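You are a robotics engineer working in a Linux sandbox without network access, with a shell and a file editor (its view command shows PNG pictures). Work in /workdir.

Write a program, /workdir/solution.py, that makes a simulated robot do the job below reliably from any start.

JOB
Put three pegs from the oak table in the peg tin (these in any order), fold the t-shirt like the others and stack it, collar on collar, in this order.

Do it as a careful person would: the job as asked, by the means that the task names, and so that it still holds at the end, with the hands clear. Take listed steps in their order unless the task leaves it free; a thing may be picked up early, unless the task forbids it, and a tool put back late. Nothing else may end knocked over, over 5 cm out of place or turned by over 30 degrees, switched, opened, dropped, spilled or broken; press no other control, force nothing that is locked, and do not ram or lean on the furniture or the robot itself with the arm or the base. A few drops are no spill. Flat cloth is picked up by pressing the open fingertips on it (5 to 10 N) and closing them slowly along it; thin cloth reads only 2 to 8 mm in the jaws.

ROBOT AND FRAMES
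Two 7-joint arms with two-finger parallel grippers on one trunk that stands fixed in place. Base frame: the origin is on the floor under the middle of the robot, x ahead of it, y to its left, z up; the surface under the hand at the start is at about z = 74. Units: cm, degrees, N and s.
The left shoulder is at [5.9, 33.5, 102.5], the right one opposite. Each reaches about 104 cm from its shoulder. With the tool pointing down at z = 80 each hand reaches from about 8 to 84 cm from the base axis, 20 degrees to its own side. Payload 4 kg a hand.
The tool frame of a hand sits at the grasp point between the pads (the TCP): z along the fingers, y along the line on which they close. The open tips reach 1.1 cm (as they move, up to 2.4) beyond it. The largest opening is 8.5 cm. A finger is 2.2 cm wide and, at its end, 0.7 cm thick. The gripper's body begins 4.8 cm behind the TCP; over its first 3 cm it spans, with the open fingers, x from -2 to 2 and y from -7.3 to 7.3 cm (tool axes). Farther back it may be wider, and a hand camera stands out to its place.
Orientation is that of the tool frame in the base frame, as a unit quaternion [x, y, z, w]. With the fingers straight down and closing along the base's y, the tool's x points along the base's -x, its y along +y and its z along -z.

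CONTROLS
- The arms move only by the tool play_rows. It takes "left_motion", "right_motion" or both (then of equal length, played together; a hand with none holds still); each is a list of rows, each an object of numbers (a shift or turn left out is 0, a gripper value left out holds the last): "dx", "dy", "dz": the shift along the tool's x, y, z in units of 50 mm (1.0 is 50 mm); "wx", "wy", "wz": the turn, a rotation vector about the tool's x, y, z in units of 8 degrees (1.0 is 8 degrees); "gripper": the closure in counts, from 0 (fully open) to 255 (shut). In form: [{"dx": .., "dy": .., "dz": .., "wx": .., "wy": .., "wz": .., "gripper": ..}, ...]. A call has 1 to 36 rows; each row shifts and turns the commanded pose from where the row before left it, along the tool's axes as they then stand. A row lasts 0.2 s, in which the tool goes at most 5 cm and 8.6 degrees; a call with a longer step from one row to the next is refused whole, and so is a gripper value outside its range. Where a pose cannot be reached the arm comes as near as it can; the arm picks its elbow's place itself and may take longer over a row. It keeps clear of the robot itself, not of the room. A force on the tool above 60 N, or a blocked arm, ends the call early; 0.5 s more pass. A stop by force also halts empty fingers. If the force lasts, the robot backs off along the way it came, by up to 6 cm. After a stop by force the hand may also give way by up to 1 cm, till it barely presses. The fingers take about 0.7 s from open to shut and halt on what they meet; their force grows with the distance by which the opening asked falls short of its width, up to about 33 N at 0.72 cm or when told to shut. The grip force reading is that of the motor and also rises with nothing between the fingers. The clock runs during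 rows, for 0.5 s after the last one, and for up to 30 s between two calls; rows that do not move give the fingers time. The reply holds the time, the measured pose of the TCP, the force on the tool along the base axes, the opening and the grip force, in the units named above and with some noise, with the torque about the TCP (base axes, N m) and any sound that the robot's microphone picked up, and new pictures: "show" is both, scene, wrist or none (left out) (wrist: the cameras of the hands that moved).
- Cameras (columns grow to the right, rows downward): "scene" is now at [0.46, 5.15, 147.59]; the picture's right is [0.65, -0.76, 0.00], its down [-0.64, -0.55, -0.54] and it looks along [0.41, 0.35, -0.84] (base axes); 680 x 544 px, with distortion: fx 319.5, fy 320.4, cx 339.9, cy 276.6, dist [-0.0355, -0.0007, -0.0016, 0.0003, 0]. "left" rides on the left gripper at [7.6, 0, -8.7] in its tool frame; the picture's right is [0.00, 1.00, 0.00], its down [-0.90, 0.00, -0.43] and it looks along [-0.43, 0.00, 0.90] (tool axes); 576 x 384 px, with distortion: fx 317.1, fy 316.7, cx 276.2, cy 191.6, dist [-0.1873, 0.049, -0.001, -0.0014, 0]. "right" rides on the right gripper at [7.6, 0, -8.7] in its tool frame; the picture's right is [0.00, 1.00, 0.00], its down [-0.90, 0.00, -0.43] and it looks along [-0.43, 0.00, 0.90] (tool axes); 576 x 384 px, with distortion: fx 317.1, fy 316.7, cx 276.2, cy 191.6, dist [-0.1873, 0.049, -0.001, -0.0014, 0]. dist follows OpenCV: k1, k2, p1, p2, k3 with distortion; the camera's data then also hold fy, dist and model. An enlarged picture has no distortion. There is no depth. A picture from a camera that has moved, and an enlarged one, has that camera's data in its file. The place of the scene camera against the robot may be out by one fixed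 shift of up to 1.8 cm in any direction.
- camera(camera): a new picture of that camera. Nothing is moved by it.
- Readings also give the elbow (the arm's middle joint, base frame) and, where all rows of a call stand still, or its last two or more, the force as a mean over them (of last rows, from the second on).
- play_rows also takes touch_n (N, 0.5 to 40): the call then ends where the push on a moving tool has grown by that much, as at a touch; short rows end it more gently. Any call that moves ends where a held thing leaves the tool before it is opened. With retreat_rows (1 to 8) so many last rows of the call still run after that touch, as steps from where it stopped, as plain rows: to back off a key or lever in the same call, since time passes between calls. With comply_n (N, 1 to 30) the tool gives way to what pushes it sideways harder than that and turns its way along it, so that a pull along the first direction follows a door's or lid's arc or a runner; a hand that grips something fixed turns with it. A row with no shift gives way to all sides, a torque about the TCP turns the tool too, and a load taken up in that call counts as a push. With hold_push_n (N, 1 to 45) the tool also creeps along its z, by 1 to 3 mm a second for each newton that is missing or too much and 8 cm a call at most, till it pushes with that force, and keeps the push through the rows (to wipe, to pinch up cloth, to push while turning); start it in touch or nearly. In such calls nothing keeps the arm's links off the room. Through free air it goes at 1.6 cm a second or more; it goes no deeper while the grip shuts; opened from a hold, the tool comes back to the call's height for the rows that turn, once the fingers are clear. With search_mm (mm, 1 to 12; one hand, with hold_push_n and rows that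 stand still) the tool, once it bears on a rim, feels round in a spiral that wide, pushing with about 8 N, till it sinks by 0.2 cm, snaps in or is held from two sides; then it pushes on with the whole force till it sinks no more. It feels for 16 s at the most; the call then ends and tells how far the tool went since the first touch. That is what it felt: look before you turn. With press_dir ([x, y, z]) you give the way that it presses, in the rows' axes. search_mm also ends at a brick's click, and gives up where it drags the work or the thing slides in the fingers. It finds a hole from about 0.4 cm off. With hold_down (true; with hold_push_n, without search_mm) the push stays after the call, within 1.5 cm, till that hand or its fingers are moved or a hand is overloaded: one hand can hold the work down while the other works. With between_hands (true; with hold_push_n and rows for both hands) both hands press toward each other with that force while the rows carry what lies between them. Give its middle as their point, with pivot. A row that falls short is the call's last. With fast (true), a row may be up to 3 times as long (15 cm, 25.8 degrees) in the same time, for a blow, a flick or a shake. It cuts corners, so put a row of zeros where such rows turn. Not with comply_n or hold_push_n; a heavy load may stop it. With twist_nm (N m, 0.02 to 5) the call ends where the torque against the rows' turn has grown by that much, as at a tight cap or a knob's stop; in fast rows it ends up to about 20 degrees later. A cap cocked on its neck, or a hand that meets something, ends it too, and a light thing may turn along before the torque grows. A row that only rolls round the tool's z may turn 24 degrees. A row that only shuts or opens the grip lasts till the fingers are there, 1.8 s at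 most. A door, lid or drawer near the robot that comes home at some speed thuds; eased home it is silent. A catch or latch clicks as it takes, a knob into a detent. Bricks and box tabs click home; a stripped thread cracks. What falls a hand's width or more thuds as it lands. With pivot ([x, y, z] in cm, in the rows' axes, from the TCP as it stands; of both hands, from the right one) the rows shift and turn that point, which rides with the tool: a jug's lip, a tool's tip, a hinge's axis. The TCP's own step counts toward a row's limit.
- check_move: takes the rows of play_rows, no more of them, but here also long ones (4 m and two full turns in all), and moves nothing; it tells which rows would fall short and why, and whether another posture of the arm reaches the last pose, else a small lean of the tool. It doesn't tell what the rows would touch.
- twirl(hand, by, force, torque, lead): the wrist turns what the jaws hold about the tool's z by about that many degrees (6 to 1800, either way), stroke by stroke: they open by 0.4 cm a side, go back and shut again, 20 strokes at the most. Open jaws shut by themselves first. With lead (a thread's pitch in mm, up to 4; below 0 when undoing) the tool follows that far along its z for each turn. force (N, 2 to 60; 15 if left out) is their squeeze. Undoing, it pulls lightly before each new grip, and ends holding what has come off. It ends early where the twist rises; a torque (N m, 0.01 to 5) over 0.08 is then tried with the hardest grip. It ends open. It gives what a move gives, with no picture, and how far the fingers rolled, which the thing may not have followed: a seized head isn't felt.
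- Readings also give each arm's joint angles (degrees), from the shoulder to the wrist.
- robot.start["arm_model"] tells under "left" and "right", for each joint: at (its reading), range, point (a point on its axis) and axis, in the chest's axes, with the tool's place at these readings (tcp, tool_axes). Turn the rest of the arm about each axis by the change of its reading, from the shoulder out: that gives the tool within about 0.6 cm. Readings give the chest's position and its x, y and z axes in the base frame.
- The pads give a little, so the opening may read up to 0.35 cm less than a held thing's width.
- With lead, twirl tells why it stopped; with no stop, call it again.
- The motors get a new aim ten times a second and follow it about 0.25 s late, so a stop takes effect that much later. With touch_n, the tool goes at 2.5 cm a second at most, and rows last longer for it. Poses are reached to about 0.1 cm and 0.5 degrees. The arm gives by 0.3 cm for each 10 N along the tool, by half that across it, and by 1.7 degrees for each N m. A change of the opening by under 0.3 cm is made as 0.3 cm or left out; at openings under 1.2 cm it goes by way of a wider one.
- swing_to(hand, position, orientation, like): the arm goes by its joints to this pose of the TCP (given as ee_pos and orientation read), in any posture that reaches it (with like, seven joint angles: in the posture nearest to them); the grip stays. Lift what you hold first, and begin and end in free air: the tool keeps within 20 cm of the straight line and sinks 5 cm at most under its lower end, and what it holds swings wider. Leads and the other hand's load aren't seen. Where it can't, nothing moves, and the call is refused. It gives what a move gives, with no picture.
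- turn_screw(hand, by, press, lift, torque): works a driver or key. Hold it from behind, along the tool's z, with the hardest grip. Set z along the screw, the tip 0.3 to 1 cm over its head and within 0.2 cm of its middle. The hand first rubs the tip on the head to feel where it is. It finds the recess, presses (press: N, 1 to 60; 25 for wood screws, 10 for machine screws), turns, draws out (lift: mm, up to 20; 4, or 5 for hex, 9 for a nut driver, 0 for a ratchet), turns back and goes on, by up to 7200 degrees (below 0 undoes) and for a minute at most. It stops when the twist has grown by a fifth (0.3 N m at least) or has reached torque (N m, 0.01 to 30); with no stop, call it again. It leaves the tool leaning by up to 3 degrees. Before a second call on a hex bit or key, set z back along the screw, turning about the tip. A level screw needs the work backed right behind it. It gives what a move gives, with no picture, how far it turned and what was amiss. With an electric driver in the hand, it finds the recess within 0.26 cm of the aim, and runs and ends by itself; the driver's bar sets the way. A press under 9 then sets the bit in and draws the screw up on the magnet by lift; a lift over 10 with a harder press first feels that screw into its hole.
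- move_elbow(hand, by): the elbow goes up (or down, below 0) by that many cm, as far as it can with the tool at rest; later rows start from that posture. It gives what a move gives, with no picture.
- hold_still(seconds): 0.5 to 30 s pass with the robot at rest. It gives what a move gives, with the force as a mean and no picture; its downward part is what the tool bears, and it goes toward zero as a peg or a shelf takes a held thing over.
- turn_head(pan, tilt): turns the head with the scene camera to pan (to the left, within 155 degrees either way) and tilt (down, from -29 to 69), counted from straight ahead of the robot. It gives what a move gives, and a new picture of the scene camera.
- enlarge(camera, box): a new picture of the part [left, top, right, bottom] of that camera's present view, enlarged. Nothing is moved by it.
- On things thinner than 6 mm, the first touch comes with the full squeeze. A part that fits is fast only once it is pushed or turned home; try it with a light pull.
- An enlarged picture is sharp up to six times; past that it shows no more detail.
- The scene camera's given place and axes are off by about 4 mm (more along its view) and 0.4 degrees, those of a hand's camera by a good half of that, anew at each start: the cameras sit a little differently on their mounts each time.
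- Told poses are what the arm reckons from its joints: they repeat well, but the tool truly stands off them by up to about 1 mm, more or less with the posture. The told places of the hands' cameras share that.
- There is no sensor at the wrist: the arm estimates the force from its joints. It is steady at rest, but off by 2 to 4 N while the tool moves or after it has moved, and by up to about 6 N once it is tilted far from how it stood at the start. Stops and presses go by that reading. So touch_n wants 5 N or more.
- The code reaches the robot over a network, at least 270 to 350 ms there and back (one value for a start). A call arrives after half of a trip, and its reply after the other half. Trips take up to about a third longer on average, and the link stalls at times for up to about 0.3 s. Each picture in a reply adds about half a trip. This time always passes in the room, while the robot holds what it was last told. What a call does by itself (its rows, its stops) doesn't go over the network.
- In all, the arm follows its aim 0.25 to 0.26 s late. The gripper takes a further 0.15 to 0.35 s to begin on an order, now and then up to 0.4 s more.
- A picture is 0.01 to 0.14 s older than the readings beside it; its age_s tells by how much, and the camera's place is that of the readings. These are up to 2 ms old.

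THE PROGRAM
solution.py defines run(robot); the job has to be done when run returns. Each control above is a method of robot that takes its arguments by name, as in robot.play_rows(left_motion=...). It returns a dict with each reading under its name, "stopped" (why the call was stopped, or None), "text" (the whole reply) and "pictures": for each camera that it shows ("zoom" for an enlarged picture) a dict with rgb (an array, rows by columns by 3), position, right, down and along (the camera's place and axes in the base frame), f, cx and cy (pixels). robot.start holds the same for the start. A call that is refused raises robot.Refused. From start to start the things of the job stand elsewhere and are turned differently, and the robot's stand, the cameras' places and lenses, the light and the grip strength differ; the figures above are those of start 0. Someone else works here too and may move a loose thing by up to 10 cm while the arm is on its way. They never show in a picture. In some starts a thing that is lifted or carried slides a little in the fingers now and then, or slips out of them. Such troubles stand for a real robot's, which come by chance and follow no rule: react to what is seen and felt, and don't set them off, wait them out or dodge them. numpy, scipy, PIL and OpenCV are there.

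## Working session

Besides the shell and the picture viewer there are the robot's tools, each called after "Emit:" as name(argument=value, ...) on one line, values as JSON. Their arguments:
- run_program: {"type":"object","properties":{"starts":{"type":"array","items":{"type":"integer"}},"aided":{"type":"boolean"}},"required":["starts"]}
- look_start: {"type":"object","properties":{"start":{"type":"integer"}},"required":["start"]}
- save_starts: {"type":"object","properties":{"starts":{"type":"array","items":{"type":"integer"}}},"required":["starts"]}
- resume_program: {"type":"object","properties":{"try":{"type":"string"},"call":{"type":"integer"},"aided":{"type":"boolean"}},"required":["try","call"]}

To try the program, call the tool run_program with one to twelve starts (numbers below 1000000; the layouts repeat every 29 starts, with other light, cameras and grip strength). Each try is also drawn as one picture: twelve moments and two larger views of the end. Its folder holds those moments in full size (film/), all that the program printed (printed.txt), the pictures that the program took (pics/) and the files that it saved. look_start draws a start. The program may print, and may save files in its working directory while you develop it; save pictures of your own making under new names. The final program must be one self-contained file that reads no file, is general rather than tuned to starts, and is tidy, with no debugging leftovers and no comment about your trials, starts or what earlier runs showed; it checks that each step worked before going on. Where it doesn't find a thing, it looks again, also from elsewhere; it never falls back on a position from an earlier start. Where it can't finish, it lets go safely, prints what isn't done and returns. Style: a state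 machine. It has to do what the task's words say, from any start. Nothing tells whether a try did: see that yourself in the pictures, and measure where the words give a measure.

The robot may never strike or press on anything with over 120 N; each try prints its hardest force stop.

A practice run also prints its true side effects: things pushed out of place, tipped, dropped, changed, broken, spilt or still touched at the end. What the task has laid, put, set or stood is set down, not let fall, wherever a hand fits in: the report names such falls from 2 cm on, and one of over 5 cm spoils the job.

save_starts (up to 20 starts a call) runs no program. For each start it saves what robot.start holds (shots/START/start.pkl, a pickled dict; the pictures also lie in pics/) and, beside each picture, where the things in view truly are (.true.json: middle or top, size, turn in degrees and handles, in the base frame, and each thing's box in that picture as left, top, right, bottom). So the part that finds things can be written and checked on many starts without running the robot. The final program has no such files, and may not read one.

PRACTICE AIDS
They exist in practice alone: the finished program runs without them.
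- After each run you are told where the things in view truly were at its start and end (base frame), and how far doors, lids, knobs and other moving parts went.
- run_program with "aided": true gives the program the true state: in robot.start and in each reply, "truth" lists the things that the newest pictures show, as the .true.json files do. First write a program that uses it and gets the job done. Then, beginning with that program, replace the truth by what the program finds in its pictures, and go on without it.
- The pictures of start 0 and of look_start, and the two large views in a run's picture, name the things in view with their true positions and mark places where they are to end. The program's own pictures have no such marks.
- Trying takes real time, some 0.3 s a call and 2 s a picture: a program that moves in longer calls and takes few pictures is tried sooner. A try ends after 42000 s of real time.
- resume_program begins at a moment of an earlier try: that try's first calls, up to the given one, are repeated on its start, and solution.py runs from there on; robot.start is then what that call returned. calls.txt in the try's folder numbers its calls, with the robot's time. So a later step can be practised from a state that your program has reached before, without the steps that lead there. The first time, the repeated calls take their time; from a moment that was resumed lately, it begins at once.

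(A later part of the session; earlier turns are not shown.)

View /workdir/tmp/a.png

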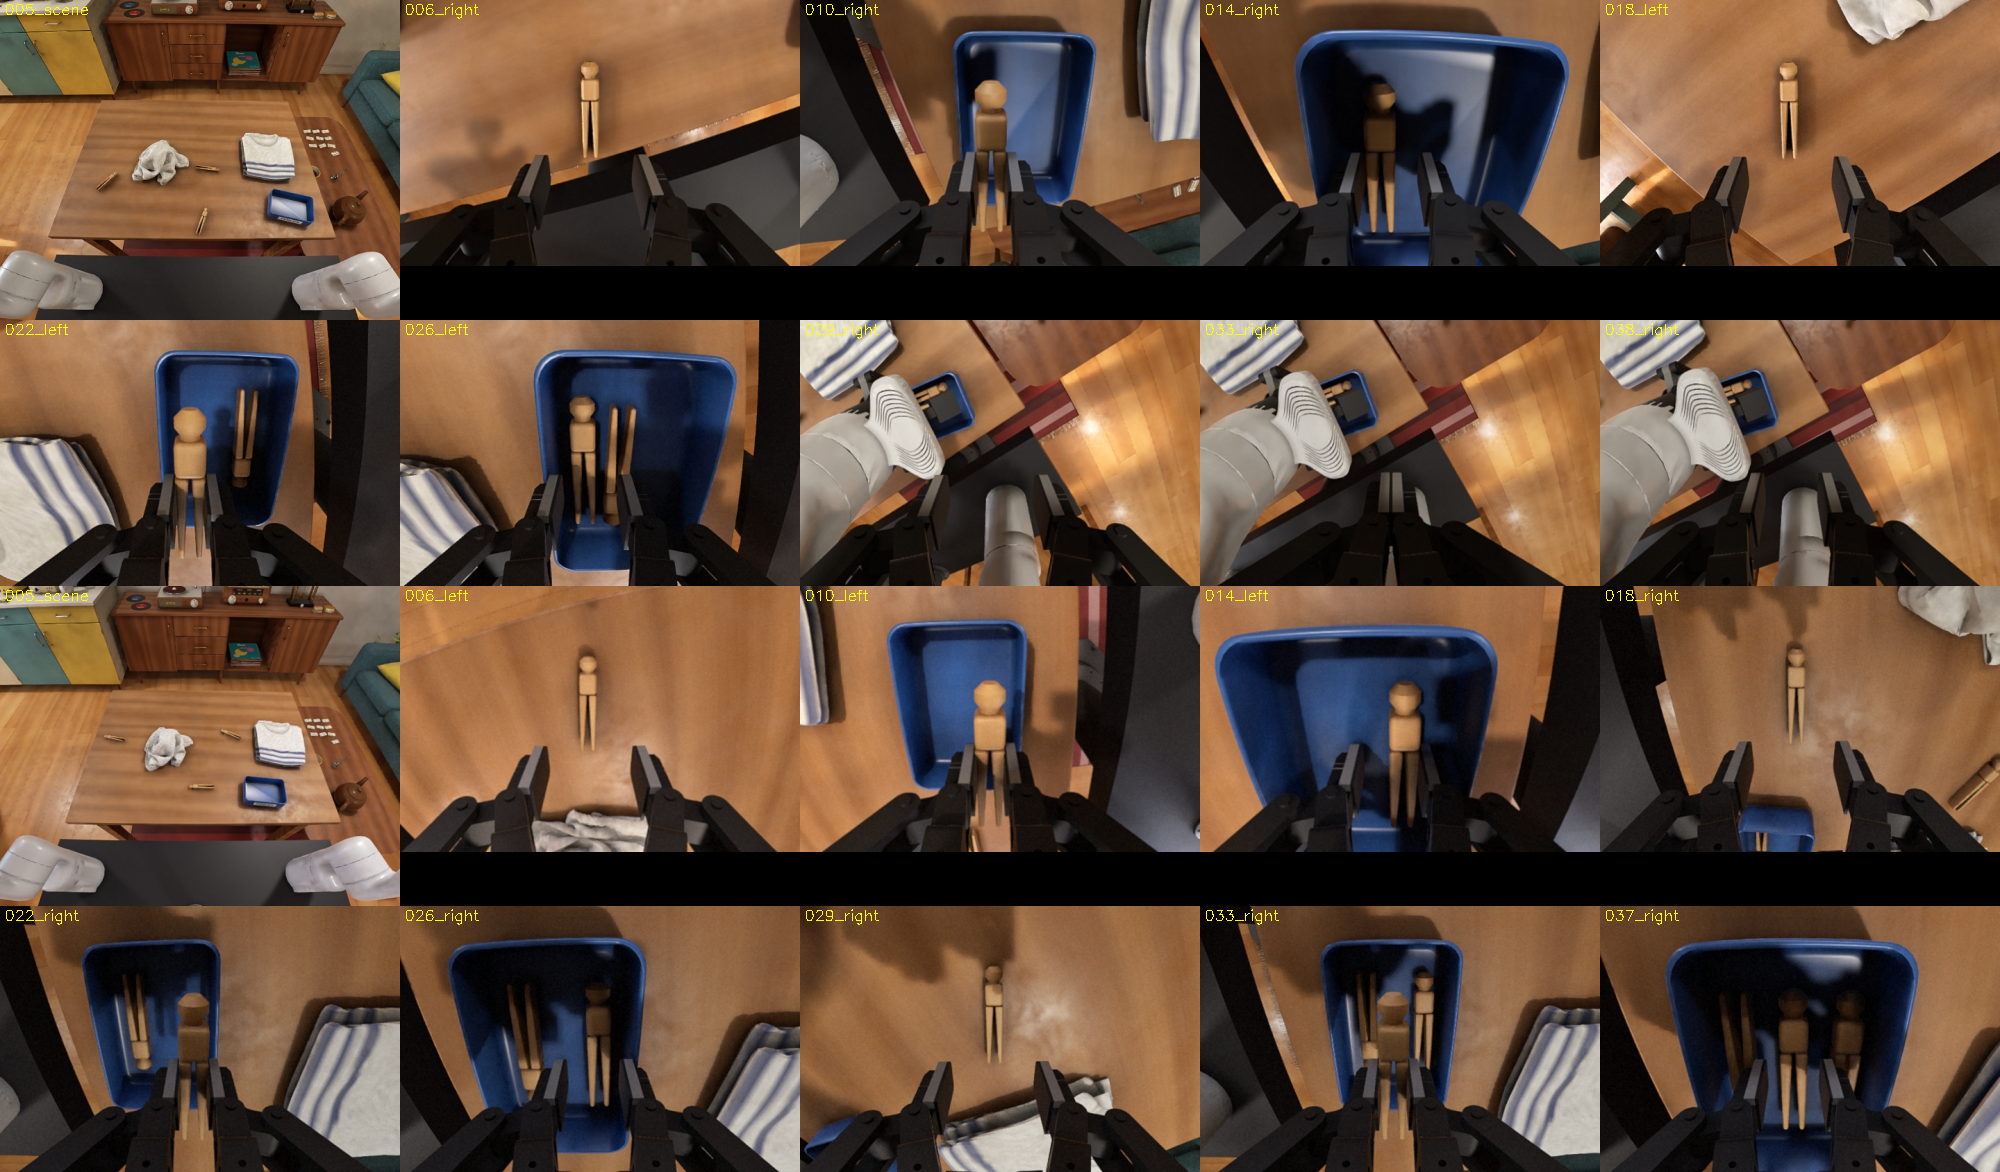

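```bash
cd /workdir; cat > dev/jit.py <<'EOF'
"""Tiny Python-subset -> x86-64 compiler for the offline cloth model (types: int, float/vec in one xmm)."""
import ast,inspect,mmap,ctypes,struct,textwrap,numpy as np
IR=[0,1,2,6,8,9,10,11]
class Kernel:
    def __init__(s,fn):
        f=ast.parse(textwrap.dedent(inspect.getsource(fn))).body[0]
        s.b=bytearray();s.var={};s.const={};s.ns=1;s.fix=[];s.lab=[];s.loops=[]
        s.args=[(a.arg,a.annotation.value) for a in f.args.args]
        for n,t in s.args: s.slot(n,t)
        s.block(f.body);s.b+=b'\xc3'
        for pos,l in s.fix: s.b[pos:pos+4]=struct.pack('<i',s.lab[l]-pos-4)
        s.m=mmap.mmap(-1,len(s.b)+64,prot=7);s.m.write(s.b)
        s.f=ctypes.CFUNCTYPE(None,ctypes.c_void_p)(ctypes.addressof(ctypes.c_char.from_buffer(s.m)))
        raw=np.zeros(s.ns*16+64,np.uint8);o=-raw.ctypes.data%64;s.fr=raw[o:o+s.ns*16];s.fi=s.fr.view(np.int64);s.ff=s.fr.view(np.float32)
        for v,o in s.const.items(): s.ff[o//4:o//4+4]=v
    def __call__(s,*a):
        assert len(a)==len(s.args)
        for (n,t),v in zip(s.args,a):
            o=s.var[n][0]
            if t=='i': s.fi[o//8]=v
            elif t=='f': s.ff[o//4:o//4+4]=v
            else:
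                assert v.flags.c_contiguous and v.dtype==(np.int32 if t=='I' else np.float32) and (t!='V' or v.shape[-1]==4),n
                s.fi[o//8]=v.ctypes.data
        s.f(s.fr.ctypes.data);return int(s.fi[0])
    def slot(s,n,t):
        if n not in s.var: s.var[n]=(s.ns*16,t);s.ns+=1
        assert s.var[n][1]==t,n
        return s.var[n][0]
    def k(s,v):
        if v not in s.const: s.const[v]=s.ns*16;s.ns+=1
        return (7,s.const[v])
    def modrm(s,r,m):
        if isinstance(m,tuple): return bytes([0x80|(r&7)<<3|m[0]&7])+struct.pack('<i',m[1])
        return bytes([0xc0|(r&7)<<3|m&7])
    def iop(s,op,r,m,w=1):
        B=m[0] if isinstance(m,tuple) else m
        s.b+=bytes([0x40|w<<3|(r>>3)<<2|B>>3])+op+s.modrm(r,m)
    def vop(s,op,r,v,m,pp=0,mm=1,w=0,imm=None):
        B=m[0] if isinstance(m,tuple) else m
        s.b+=bytes([0xc4,((r>>3)^1)<<7|0x40|((B>>3)^1)<<5|mm,w<<7|(~v&15)<<3|pp,op])+s.modrm(r,m)
        if imm is not None: s.b.append(imm)
    def label(s): s.lab.append(None);return len(s.lab)-1
    def here(s,l): s.lab[l]=len(s.b)
    def jump(s,l,cc=None):
        s.b+=b'\xe9' if cc is None else bytes([0x0f,0x80|cc]);s.fix.append((len(s.b),l));s.b+=bytes(4)
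    def addr(s,e,i,x):
        o,t=s.var[e.value.id];assert s.ex(e.slice,i,x)=='i'
        s.iop(b'\xc1',4,IR[i]);s.b.append(4 if t=='V' else 2);s.iop(b'\x03',IR[i],(7,o));return (IR[i],0),t
    def operand(s,e,i,x):
        if isinstance(e,ast.Name): o,t=s.var[e.id];return (7,o),t
        if isinstance(e,ast.Constant) and isinstance(e.value,float): return s.k(e.value),'f'
        t=s.ex(e,i,x);return (IR[i] if t=='i' else x),t
    def ex(s,e,i,x):
        assert x<13
        r=IR[i]
        if isinstance(e,ast.Constant):
            if isinstance(e.value,int): s.iop(b'\xc7',0,r);s.b+=struct.pack('<i',e.value);return 'i'
            s.vop(0x10,x,0,s.k(e.value));return 'f'
        if isinstance(e,ast.Name):
            o,t=s.var[e.id]
            if t=='i': s.iop(b'\x8b',r,(7,o))
            else: s.vop(0x10,x,0,(7,o))
            return t
        if isinstance(e,ast.Attribute):
            s.ex(e.value,i,x);s.vop(0xc6,x,x,x,imm=0x55*'xyzw'.index(e.attr));return 'f'
        if isinstance(e,ast.Subscript):
            m,t=s.addr(e,i,x)
            if t=='I': s.iop(b'\x63',r,m);return 'i'
            if t=='F': s.vop(0x18,x,0,m,1,2)
            else: s.vop(0x10,x,0,m)
            return 'f'
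        if isinstance(e,ast.UnaryOp):
            t=s.ex(e.operand,i,x)
            if t=='i': s.iop(b'\xf7',3,r)
            else: s.vop(0x59,x,x,s.k(-1.0))
            return t
        if isinstance(e,ast.BinOp):
            t=s.ex(e.left,i,x);m,u=s.operand(e.right,i+1,x+1);assert t==u,ast.unparse(e);o=type(e.op).__name__
            if t=='i': s.iop({'Add':b'\x03','Sub':b'\x2b','Mult':b'\x0f\xaf','BitAnd':b'\x23'}[o],r,m)
            else: s.vop({'Add':0x58,'Sub':0x5c,'Mult':0x59,'Div':0x5e}[o],x,x,m)
            return t
        n=e.func.id;a=e.args
        if n=='vec':
            for j in range(3):
                assert s.ex(a[j],i,x+(j>0))=='f'
                s.vop(0x59,x+(j>0),x+(j>0),s.k(tuple(float(q==j) for q in range(4))))
                if j: s.vop(0x58,x,x,x+1)
            return 'f'
        t=s.ex(a[0],i,x)
        if n=='sqrt': s.vop(0x51,x,0,x)
        elif n=='abs': s.vop(0x59,x+1,x,s.k(-1.0));s.vop(0x5f,x,x,x+1)
        elif n=='float': s.vop(0x57,x,x,x);s.vop(0x2a,x,x,r,2,w=1);s.vop(0xc6,x,x,x,imm=0);t='f'
        elif n=='floor': s.vop(0x08,x,0,x,1,3,imm=9);s.vop(0x2c,r,0,x,2,w=1);t='i'
        elif n=='cross':
            s.ex(a[1],i,x+1);s.vop(0xc6,x+2,x,x,imm=0xc9);s.vop(0xc6,x+3,x+1,x+1,imm=0xc9)
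            s.vop(0x59,x,x,x+3);s.vop(0x59,x+1,x+1,x+2);s.vop(0x5c,x,x,x+1);s.vop(0xc6,x,x,x,imm=0xc9)
        else:
            m,u=s.operand(a[1],i+1,x+1);assert t==u,ast.unparse(e)
            if n=='dot':
                s.vop(0x59,x,x,m);s.vop(0xc6,x+1,x,x,imm=0xb1);s.vop(0x58,x,x,x+1);s.vop(0xc6,x+1,x,x,imm=0x4e);s.vop(0x58,x,x,x+1)
            elif t=='i': s.iop(b'\x3b',r,m);s.iop({'min':b'\x0f\x4f','max':b'\x0f\x4c'}[n],r,m)
            else: s.vop({'min':0x5d,'max':0x5f}[n],x,x,m)
        return t
    def cond(s,e,l,want):
        if isinstance(e,ast.BoolOp):
            if isinstance(e.op,ast.Or)==want:
                for v in e.values: s.cond(v,l,want)
            else:
                k=s.label()
                for v in e.values[:-1]: s.cond(v,k,not want)
                s.cond(e.values[-1],l,want);s.here(k)
            return
        t=s.ex(e.left,0,0);m,u=s.operand(e.comparators[0],1,1);assert t==u,ast.unparse(e);o=type(e.ops[0]).__name__
        if t=='i': s.iop(b'\x3b',0,m);cc={'Lt':12,'GtE':13,'LtE':14,'Gt':15,'Eq':4,'NotEq':5}[o]
        else: s.vop(0x2e,0,0,m);cc={'Lt':2,'GtE':3,'LtE':6,'Gt':7,'Eq':4,'NotEq':5}[o]
        s.jump(l,cc if want else cc^1)
    def assign(s,tg,v):
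        t=s.ex(v,0,0)
        if isinstance(tg,ast.Name):
            m=(7,s.slot(tg.id,t))
            s.iop(b'\x89',0,m) if t=='i' else s.vop(0x11,0,0,m)
        else:
            m,u=s.addr(tg,1,1);assert (u=='I')==(t=='i')
            s.iop(b'\x89',0,m,0) if u=='I' else s.vop(0x11,0,0,m,2 if u=='F' else 0)
    def block(s,B):
        for n in B:
            if isinstance(n,ast.Assign): s.assign(n.targets[0],n.value)
            elif isinstance(n,ast.AugAssign): s.assign(n.target,ast.BinOp(n.target,n.op,n.value))
            elif isinstance(n,ast.If):
                a,b=s.label(),s.label();s.cond(n.test,a,False);s.block(n.body)
                if n.orelse: s.jump(b)
                s.here(a);s.block(n.orelse);s.here(b)
            elif isinstance(n,(ast.For,ast.While)):
                top,nx,end=s.label(),s.label(),s.label()
                if isinstance(n,ast.For):
                    a=([ast.Constant(0)]+n.iter.args)[-2:];lim=ast.Name(f'_{top}');s.assign(lim,a[1]);s.assign(n.target,a[0]);test=ast.Compare(n.target,[ast.Lt()],[lim])
                else: test=n.test
                s.here(top);s.cond(test,end,False);s.loops.append((nx,end));s.block(n.body);s.loops.pop();s.here(nx)
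                if isinstance(n,ast.For): s.assign(n.target,ast.BinOp(n.target,ast.Add(),ast.Constant(1)))
                s.jump(top);s.here(end)
            elif isinstance(n,ast.Continue): s.jump(s.loops[-1][0])
            elif isinstance(n,ast.Break): s.jump(s.loops[-1][1])
            elif isinstance(n,ast.Return): s.ex(n.value,0,0);s.iop(b'\x89',0,(7,0));s.b+=b'\xc3'
            else: raise SyntaxError(ast.unparse(n))
EOF
cat > dev/cloth.py <<'EOF'
"""Offline two-layer t-shirt model (XPBD) and a z-buffer."""
import numpy as np,cv2
from scipy.spatial import Delaunay
from jit import Kernel
@Kernel
def broad(X:'V',n:'i',T:'I',nt:'i',head:'I',nxt:'I',C:'I',S:'F',cap:'i',rad:'f',Wt:'F',U:'V',th:'f',O:'V'):
    for i in range(32768): head[i]=-1
    for i in range(n):
        p=X[i]*0.5
        k=(floor(p.x)&31)+(floor(p.y)&31)*32+(floor(p.z)&31)*1024
        nxt[i]=head[k];head[k]=i
    m=0
    for t in range(nt):
        ia=T[t*3];ib=T[t*3+1];ic=T[t*3+2];a=X[ia];b=X[ib];c=X[ic]
        lo=(min(a,min(b,c))-rad)*0.5;hi=(max(a,max(b,c))+rad)*0.5
        e1=b-a;e2=c-a;nn=cross(e1,e2);A=sqrt(dot(nn,nn))+0.000001;nn=nn/A
        gv=cross(e2,nn)/A;gw=cross(nn,e1)/A;tol=-0.6*rad;fx=Wt[ia]+Wt[ib]+Wt[ic]
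        x0=floor(lo.x);x1=min(floor(hi.x),x0+6)+1;y0=floor(lo.y);y1=min(floor(hi.y),y0+6)+1;z0=floor(lo.z);z1=min(floor(hi.z),z0+6)+1
        for z in range(z0,z1):
            for y in range(y0,y1):
                for x in range(x0,x1):
                    i=head[(x&31)+(y&31)*32+(z&31)*1024]
                    while i>=0:
                        d=X[i]-a;h=dot(d,nn)
                        if abs(h)<rad:
                            v=dot(d,gv);w=dot(d,gw)
                            if min(min(v,w),1.0-v-w)>tol and i!=ia and i!=ib and i!=ic and m<cap:
                                if Wt[i]>0.0 or fx>2.5:
                                    q=U[i]-(U[ia]+U[ib]+U[ic])*0.33333
                                    if dot(q,q)>3.0 or abs(q.z)>0.1:
                                        C[m*2]=i;C[m*2+1]=t
                                        d=O[i]-O[ia];g=dot(d,cross(O[ib]-O[ia],O[ic]-O[ia]))
                                        if abs(h)>0.4*th: g=h
                                        S[m]=1.0
                                        if g<0.0: S[m]=-1.0
                                        m+=1
                        i=nxt[i]
    return m
@Kernel
def substeps(X:'V',P:'V',Vv:'V',Wt:'F',D:'V',n:'i',E:'I',L:'F',ne:'i',B:'I',K:'V',KA:'F',nb:'i',T:'I',nt:'i',G:'V',C:'I',S:'F',nc:'i',BX:'V',nbx:'i',ns:'i',h:'f',th:'f',mu:'f',mus:'f',drag:'f',visc:'f',N:'V',nd:'f',hit:'I'):
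    gr=vec(0.0,0.0,-981.0)*h
    for s in range(ns):
        for i in range(n):
            x=X[i];P[i]=x
            if Wt[i]>0.0:
                v=Vv[i]*(1.0-drag*h)+gr;q=dot(v,N[i]);v=v-N[i]*q*min(0.5,h*nd*(abs(q)+20.0));X[i]=x+v*h
            else: X[i]=x+D[i]
        for e in range(nb):
            i0=B[e*4];i1=B[e*4+1];i2=B[e*4+2];i3=B[e*4+3];k=K[e]
            c=(X[i0]*k.x+X[i1]*k.y+X[i2]*k.z+X[i3]*k.w)*KA[e]
            X[i0]-=c*k.x*Wt[i0];X[i1]-=c*k.y*Wt[i1];X[i2]-=c*k.z*Wt[i2];X[i3]-=c*k.w*Wt[i3]
        for e in range(ne):
            i0=E[e*2];i1=E[e*2+1];w0=Wt[i0];w1=Wt[i1];a=X[i0];b=X[i1];d=b-a
            q=1.0-L[e]/sqrt(dot(d,d)+0.000001)
            q=max(q,q*0.02)
            c=(d*q+(d-P[i1]+P[i0])*visc)/(w0+w1+0.0001)
            X[i0]=a+c*w0;X[i1]=b-c*w1
        if s&1==0:
            for t in range(nt):
                a=X[T[t*3]];e1=X[T[t*3+1]]-a;e2=X[T[t*3+2]]-a;nn=cross(e1,e2);A=1.0/(sqrt(dot(nn,nn))+0.000001);nn=nn*A
                G[t*3]=nn;G[t*3+1]=cross(e2,nn)*A;G[t*3+2]=cross(nn,e1)*A
        for j in range(nc):
            i=C[j*2];t=C[j*2+1]*3;ia=T[t];d=X[i]-X[ia];nn=G[t]*S[j];pen=th-dot(d,nn)
            if pen>0.0:
                bv=dot(d,G[t+1]);bw=dot(d,G[t+2]);bu=1.0-bv-bw
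                if min(min(bv,bw),bu)>-0.06:
                    ib=T[t+1];ic=T[t+2];pen=min(pen,0.03+max(0.0,pen-0.7*th))
                    r=X[i]-P[i]-(X[ia]-P[ia])*bu-(X[ib]-P[ib])*bv-(X[ic]-P[ic])*bw
                    r=r-nn*dot(r,nn)
                    c=(nn*pen-r*min(1.0,mus*pen/sqrt(dot(r,r)+0.000000000001)))/(Wt[i]+Wt[ia]*bu*bu+Wt[ib]*bv*bv+Wt[ic]*bw*bw+0.05)
                    X[i]+=c*Wt[i];X[ia]-=c*bu*Wt[ia];X[ib]-=c*bv*Wt[ib];X[ic]-=c*bw*Wt[ic]
        for i in range(n):
            x=X[i]
            if Wt[i]>0.0:
                for j in range(nbx):
                    d=x-BX[j*3];sz=BX[j*3+1];pz=sz.z-abs(d.z)
                    if pz>0.0:
                        ax=BX[j*3+2];lx=dot(d,ax);ay=vec(-ax.y,ax.x,0.0);ly=dot(d,ay);px=sz.x-abs(lx);py=sz.y-abs(ly)
                        if px>0.0 and py>0.0:
                            hit[j]+=1;nn=vec(0.0,0.0,1.0);pen=pz
                            if j==0:
                                if px<pen: pen=px;nn=ax*(lx/abs(lx))
                                if py<pen: pen=py;nn=ay*(ly/abs(ly))
                                if d.z<0.0 and pen==pz: nn=-nn
                            else:
                                pen=sz.z-d.z
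                                if px<pen: pen=px;nn=ax*(lx/abs(lx))
                                if py<pen: pen=py;nn=ay*(ly/abs(ly))
                            pen=min(pen,0.1);r=x-P[i];r=r-nn*dot(r,nn)
                            x=x+nn*pen-r*min(1.0,mu*pen/sqrt(dot(r,r)+0.000000000001))
                X[i]=x
            v=(x-P[i])/h;Vv[i]=v*min(1.0,250.0/sqrt(dot(v,v)+0.000001))
    return 0
@Kernel
def raster(Q:'V',A:'V',T:'I',nt:'i',Z:'F',O:'V',ID:'I',W:'i',H:'i',base:'i'):
    for t in range(nt):
        a=Q[T[t*3]];b=Q[T[t*3+1]];c=Q[T[t*3+2]];lo=min(a,min(b,c));hi=max(a,max(b,c))
        if lo.z<=0.0: continue
        e1=b-a;e2=c-a;ar=e1.x*e2.y-e1.y*e2.x
        if abs(ar)<0.000001: continue
        for y in range(max(0,floor(lo.y)),min(H,floor(hi.y)+2)):
            for x in range(max(0,floor(lo.x)),min(W,floor(hi.x)+2)):
                dx=float(x)-a.x;dy=float(y)-a.y;v=(dx*e2.y-dy*e2.x)/ar;w=(e1.x*dy-e1.y*dx)/ar;u=1.0-v-w
                if min(u,min(v,w))>=-0.0001:
                    z=a.z*u+b.z*v+c.z*w;k=y*W+x
                    if z>Z[k]:
                        Z[k]=z;O[k]=A[T[t*3]]*u+A[T[t*3+1]]*v+A[T[t*3+2]]*w;ID[k]=base+t
    return 0
# right half of the outline, from the neck's middle to the hem's middle; 1 = the edge from this point on is sewn
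HALF=[((0,-1.5),0),((7,0),1),((17,-3),1),((25,-8),0),((20.5,-17),1),((17,-15.5),1),((17,-45),0),((0,-45),0)]
PAR=dict(h=1/1600,th=.28,mu=.55,mus=.6,drag=.6,visc=.004,bend=.05,nd=.05,step=1.8)
def v4(a): return np.ascontiguousarray(np.pad(np.asarray(a,np.float32),((0,0),(0,4-np.shape(a)[1]))))
class Cloth:
    def __init__(s,half=None,**par):
        s.par=p=dict(PAR,**par);st=p['step'];half=half or HALF
        ring=half[:-1]+[((-half[i][0][0],half[i][0][1]),half[i-1][1]) for i in range(len(half)-1,0,-1)]
        s.poly=poly=np.array([r[0] for r in ring],np.float32);pts=[];sew=[];key=[]
        for i,(a,sw) in enumerate(ring):
            a=np.array(a,float);b=poly[(i+1)%len(ring)];n=max(1,round(np.linalg.norm(b-a)/st));key.append(len(pts))
            for j in range(n): pts.append(a+(b-a)*j/n);sew.append(sw or (j==0 and ring[i-1][1]))
        for r,y in enumerate(np.arange(poly[:,1].min()+st*.866,0,st*.866)):
            for x in (np.arange(-30,31)+.5*(r%2))*st:
                if cv2.pointPolygonTest(poly,(float(x),float(y)),True)>.55*st: pts.append((x,y));sew.append(0)
        pts=np.array(pts,float);sew=np.array(sew,bool);T=Delaunay(pts).simplices
        e1,e2=pts[T[:,1]]-pts[T[:,0]],pts[T[:,2]]-pts[T[:,0]];ar=e1[:,0]*e2[:,1]-e1[:,1]*e2[:,0]
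        T=T[(np.abs(ar)>.05)&np.array([cv2.pointPolygonTest(poly,tuple(map(float,c)),False)>0 for c in pts[T].mean(1)])]
        n=len(pts);back=np.arange(n);back[~sew]=n+np.arange((~sew).sum())
        s.uv=np.vstack([pts,pts[~sew]]);s.side=np.r_[np.where(sew,0,1),-np.ones((~sew).sum())];s.n=len(s.uv)
        s.nf=len(T);s.T=np.ascontiguousarray(np.vstack([T,back[T][:,::-1]]),np.int32)
        i3=int(np.argmax(poly[:,0]));ih=len(half)-2
        s.keys=[key[len(ring)-ih],key[ih],key[len(ring)-i3],key[i3],key[0]]
        s.keys[0],s.keys[1]=s.keys[1],s.keys[0];s.keys[2],s.keys[3]=s.keys[2],s.keys[3]
        ed={}
        for t,tri in enumerate(s.T):
            for j in range(3): ed.setdefault(tuple(sorted((tri[j],tri[(j+1)%3]))),[]).append((tri[(j+2)%3],t<s.nf))
        rs=np.random.RandomState(0);E=np.array(list(ed),np.int32);s.E=np.ascontiguousarray(E[rs.permutation(len(E))]);s.L=np.linalg.norm(s.uv[s.E[:,0]]-s.uv[s.E[:,1]],axis=1).astype('f')
        B=[];K=[]
        for (a,b),o in ed.items():
            for f in (True,False):
                q=[v for v,ff in o if ff==f]
                if len(q)==2:
                    ids=[a,b]+q;k=np.linalg.svd(np.vstack([s.uv[ids].T,np.ones(4)]))[2][-1];B.append(ids);K.append(k)
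        o=rs.permutation(len(B));s.B=np.ascontiguousarray(np.array(B,np.int32)[o]);s.K=np.ascontiguousarray(np.array(K,'f')[o]);s.KA=np.full(len(B),p['bend']/(1+p['bend']),'f')
        s.U=v4(np.c_[s.uv,s.side*.2]);s.X=v4(np.c_[s.uv,.1+p['th']*(s.side+1)/2]);s.P=s.X.copy();s.O=s.X.copy();s.V=s.X*0;s.D=s.X*0;s.N=s.X*0;s.W=np.ones(s.n,'f')
        s.head=np.zeros(32768,np.int32);s.nxt=np.zeros(s.n,np.int32);s.C=np.zeros(120000,np.int32);s.S=np.zeros(60000,'f');s.G=np.zeros((len(s.T)*3,4),'f');s.hit=np.zeros(8,np.int32)
        s.boxes([((0,0,-1.5),(200,200,1.5),0)])
    def boxes(s,L): s.BX=v4([v for c,z,a in L for v in (c,np.add(z,.1),(np.cos(a),np.sin(a),0))])
    def normals(s):
        X=s.X[:,:3];f=np.cross(X[s.T[:,1]]-X[s.T[:,0]],X[s.T[:,2]]-X[s.T[:,0]]);f[s.nf:]*=-1
        N=np.stack([np.bincount(s.T.ravel(),np.repeat(f[:,k],3),s.n) for k in range(3)],1);return N/(np.linalg.norm(N,axis=1)[:,None]+1e-9)
    def step(s,dt,idx=None,to=None):
        p=s.par;k=8;m=max(1,round(dt/p['h']/k));s.W[:]=1;s.N[:,:3]=s.normals()
        if idx is not None and len(idx): s.W[idx]=0;s.D[idx,:3]=(to-s.X[idx,:3])/(m*k)
        for _ in range(m):
            s.nc=broad(s.X,s.n,s.T,len(s.T),s.head,s.nxt,s.C,s.S,60000,p['th']+.3,s.W,s.U,p['th'],s.O);s.O[:]=s.X
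            substeps(s.X,s.P,s.V,s.W,s.D,s.n,s.E,s.L,len(s.E),s.B,s.K,s.KA,len(s.B),s.T,len(s.T),s.G,s.C,s.S,s.nc,s.BX,len(s.BX)//3,k,p['h'],p['th'],p['mu'],p['mus'],p['drag'],p['visc'],s.N,p['nd'],s.hit)
def view(c,mode='top',sc=4,W=300,H=300,org=(0,0,0)):
    X=c.X[:,:3]-org;N=c.normals()
    Q=np.c_[W/2+X[:,0]*sc,H/2-X[:,1]*sc,200+X[:,2]] if mode=='top' else np.c_[W/2+X[:,0]*sc,H-10-X[:,2]*sc,200-X[:,1]]
    sh=.45+.55*np.abs(N@([.3,.3,.9] if mode=='top' else [.3,-.8,.5]))
    Z=np.zeros(W*H,'f');O=np.zeros((W*H,4),'f');ID=np.full(W*H,-1,np.int32);raster(v4(Q),v4(np.c_[c.uv,sh]),c.T,len(c.T),Z,O,ID,W,H,0)
    col=np.where((ID<c.nf)[:,None],np.where(((O[:,1]<-15)&(O[:,1]>-26)&(O[:,1]%3<1.2))[:,None],(200,90,70),(255,255,255)),(215,240,240))*O[:,2:3]
    return np.where((ID>=0)[:,None],col,(60,110,170)).reshape(H,W,3).astype(np.uint8)
if __name__=='__main__':
    import time,sys
    rows=[]
    for bend in (.003,.012,.05):
        c=Cloth(bend=bend);print(c.n,len(c.T),c.uv[c.keys]);c.X[:,1]+=22;ims=[];t=time.time()
        def mv(idx,d,T):
            for i in range(int(T/.05)): c.step(.05,idx,c.X[idx,:3]+np.array(d)/int(T/.05))
        idx=np.where(np.linalg.norm(c.uv-[4,-26],axis=1)<1.5)[0]
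        mv(idx,(0,0,45),2);mv(idx,(0,0,0),1);ims.append(view(c,'side'));mv(idx,(0,0,-30),1.5)
        for i in range(30): c.step(.05)
        ims+=[view(c),view(c,'side')];print('top',c.X[:,2].max(),c.nc,np.abs(c.V).max())
        idx=np.where(np.linalg.norm(c.uv-c.uv[c.keys[3]],axis=1)<2.5)[0];p=c.X[idx,:3].mean(0)
        mv(idx,np.array([-25,0,58])-p,3);mv(idx,(0,0,0),1);ims.append(view(c,'side',org=(-25,0,0)));print(np.linalg.norm(c.X[c.keys,:3]-c.X[c.keys[3],:3],axis=1))
        mv(idx,(56,0,-57),4)
        for i in range(20): c.step(.05)
        ims+=[view(c),view(c,'side')];print('speed',(time.time()-t)/15,np.abs(c.V).max());rows.append(np.hstack(ims))
    cv2.imwrite('/workdir/tmp/a.png',np.vstack(rows))
EOF
cd dev; timeout 300 python3 cloth.py
```

```text
1166 2260 [[ 17.  -45. ]
 [-17.  -45. ]
 [-25.   -8. ]
 [ 25.   -8. ]
 [  0.   -1.5]]
top 6.0859756 7272 44.05899
[39.12078  54.025597 48.01657   0.       23.235664]
speed 0.6701225439707438 31.666565
1166 2260 [[ 17.  -45. ]
 [-17.  -45. ]
 [-25.   -8. ]
 [ 25.   -8. ]
 [  0.   -1.5]]
top 5.0361114 8878 39.170887
[35.256954 56.292496 48.28033   0.       23.594044]
speed 0.618184232711792 49.825096
1166 2260 [[ 17.  -45. ]
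 [-17.  -45. ]
 [-25.   -8. ]
 [ 25.   -8. ]
 [  0.   -1.5]]
top 4.57043 7111 24.654509
[37.360184 56.71626  48.65608   0.       24.300276]
speed 0.5020115216573079 12.827158
```

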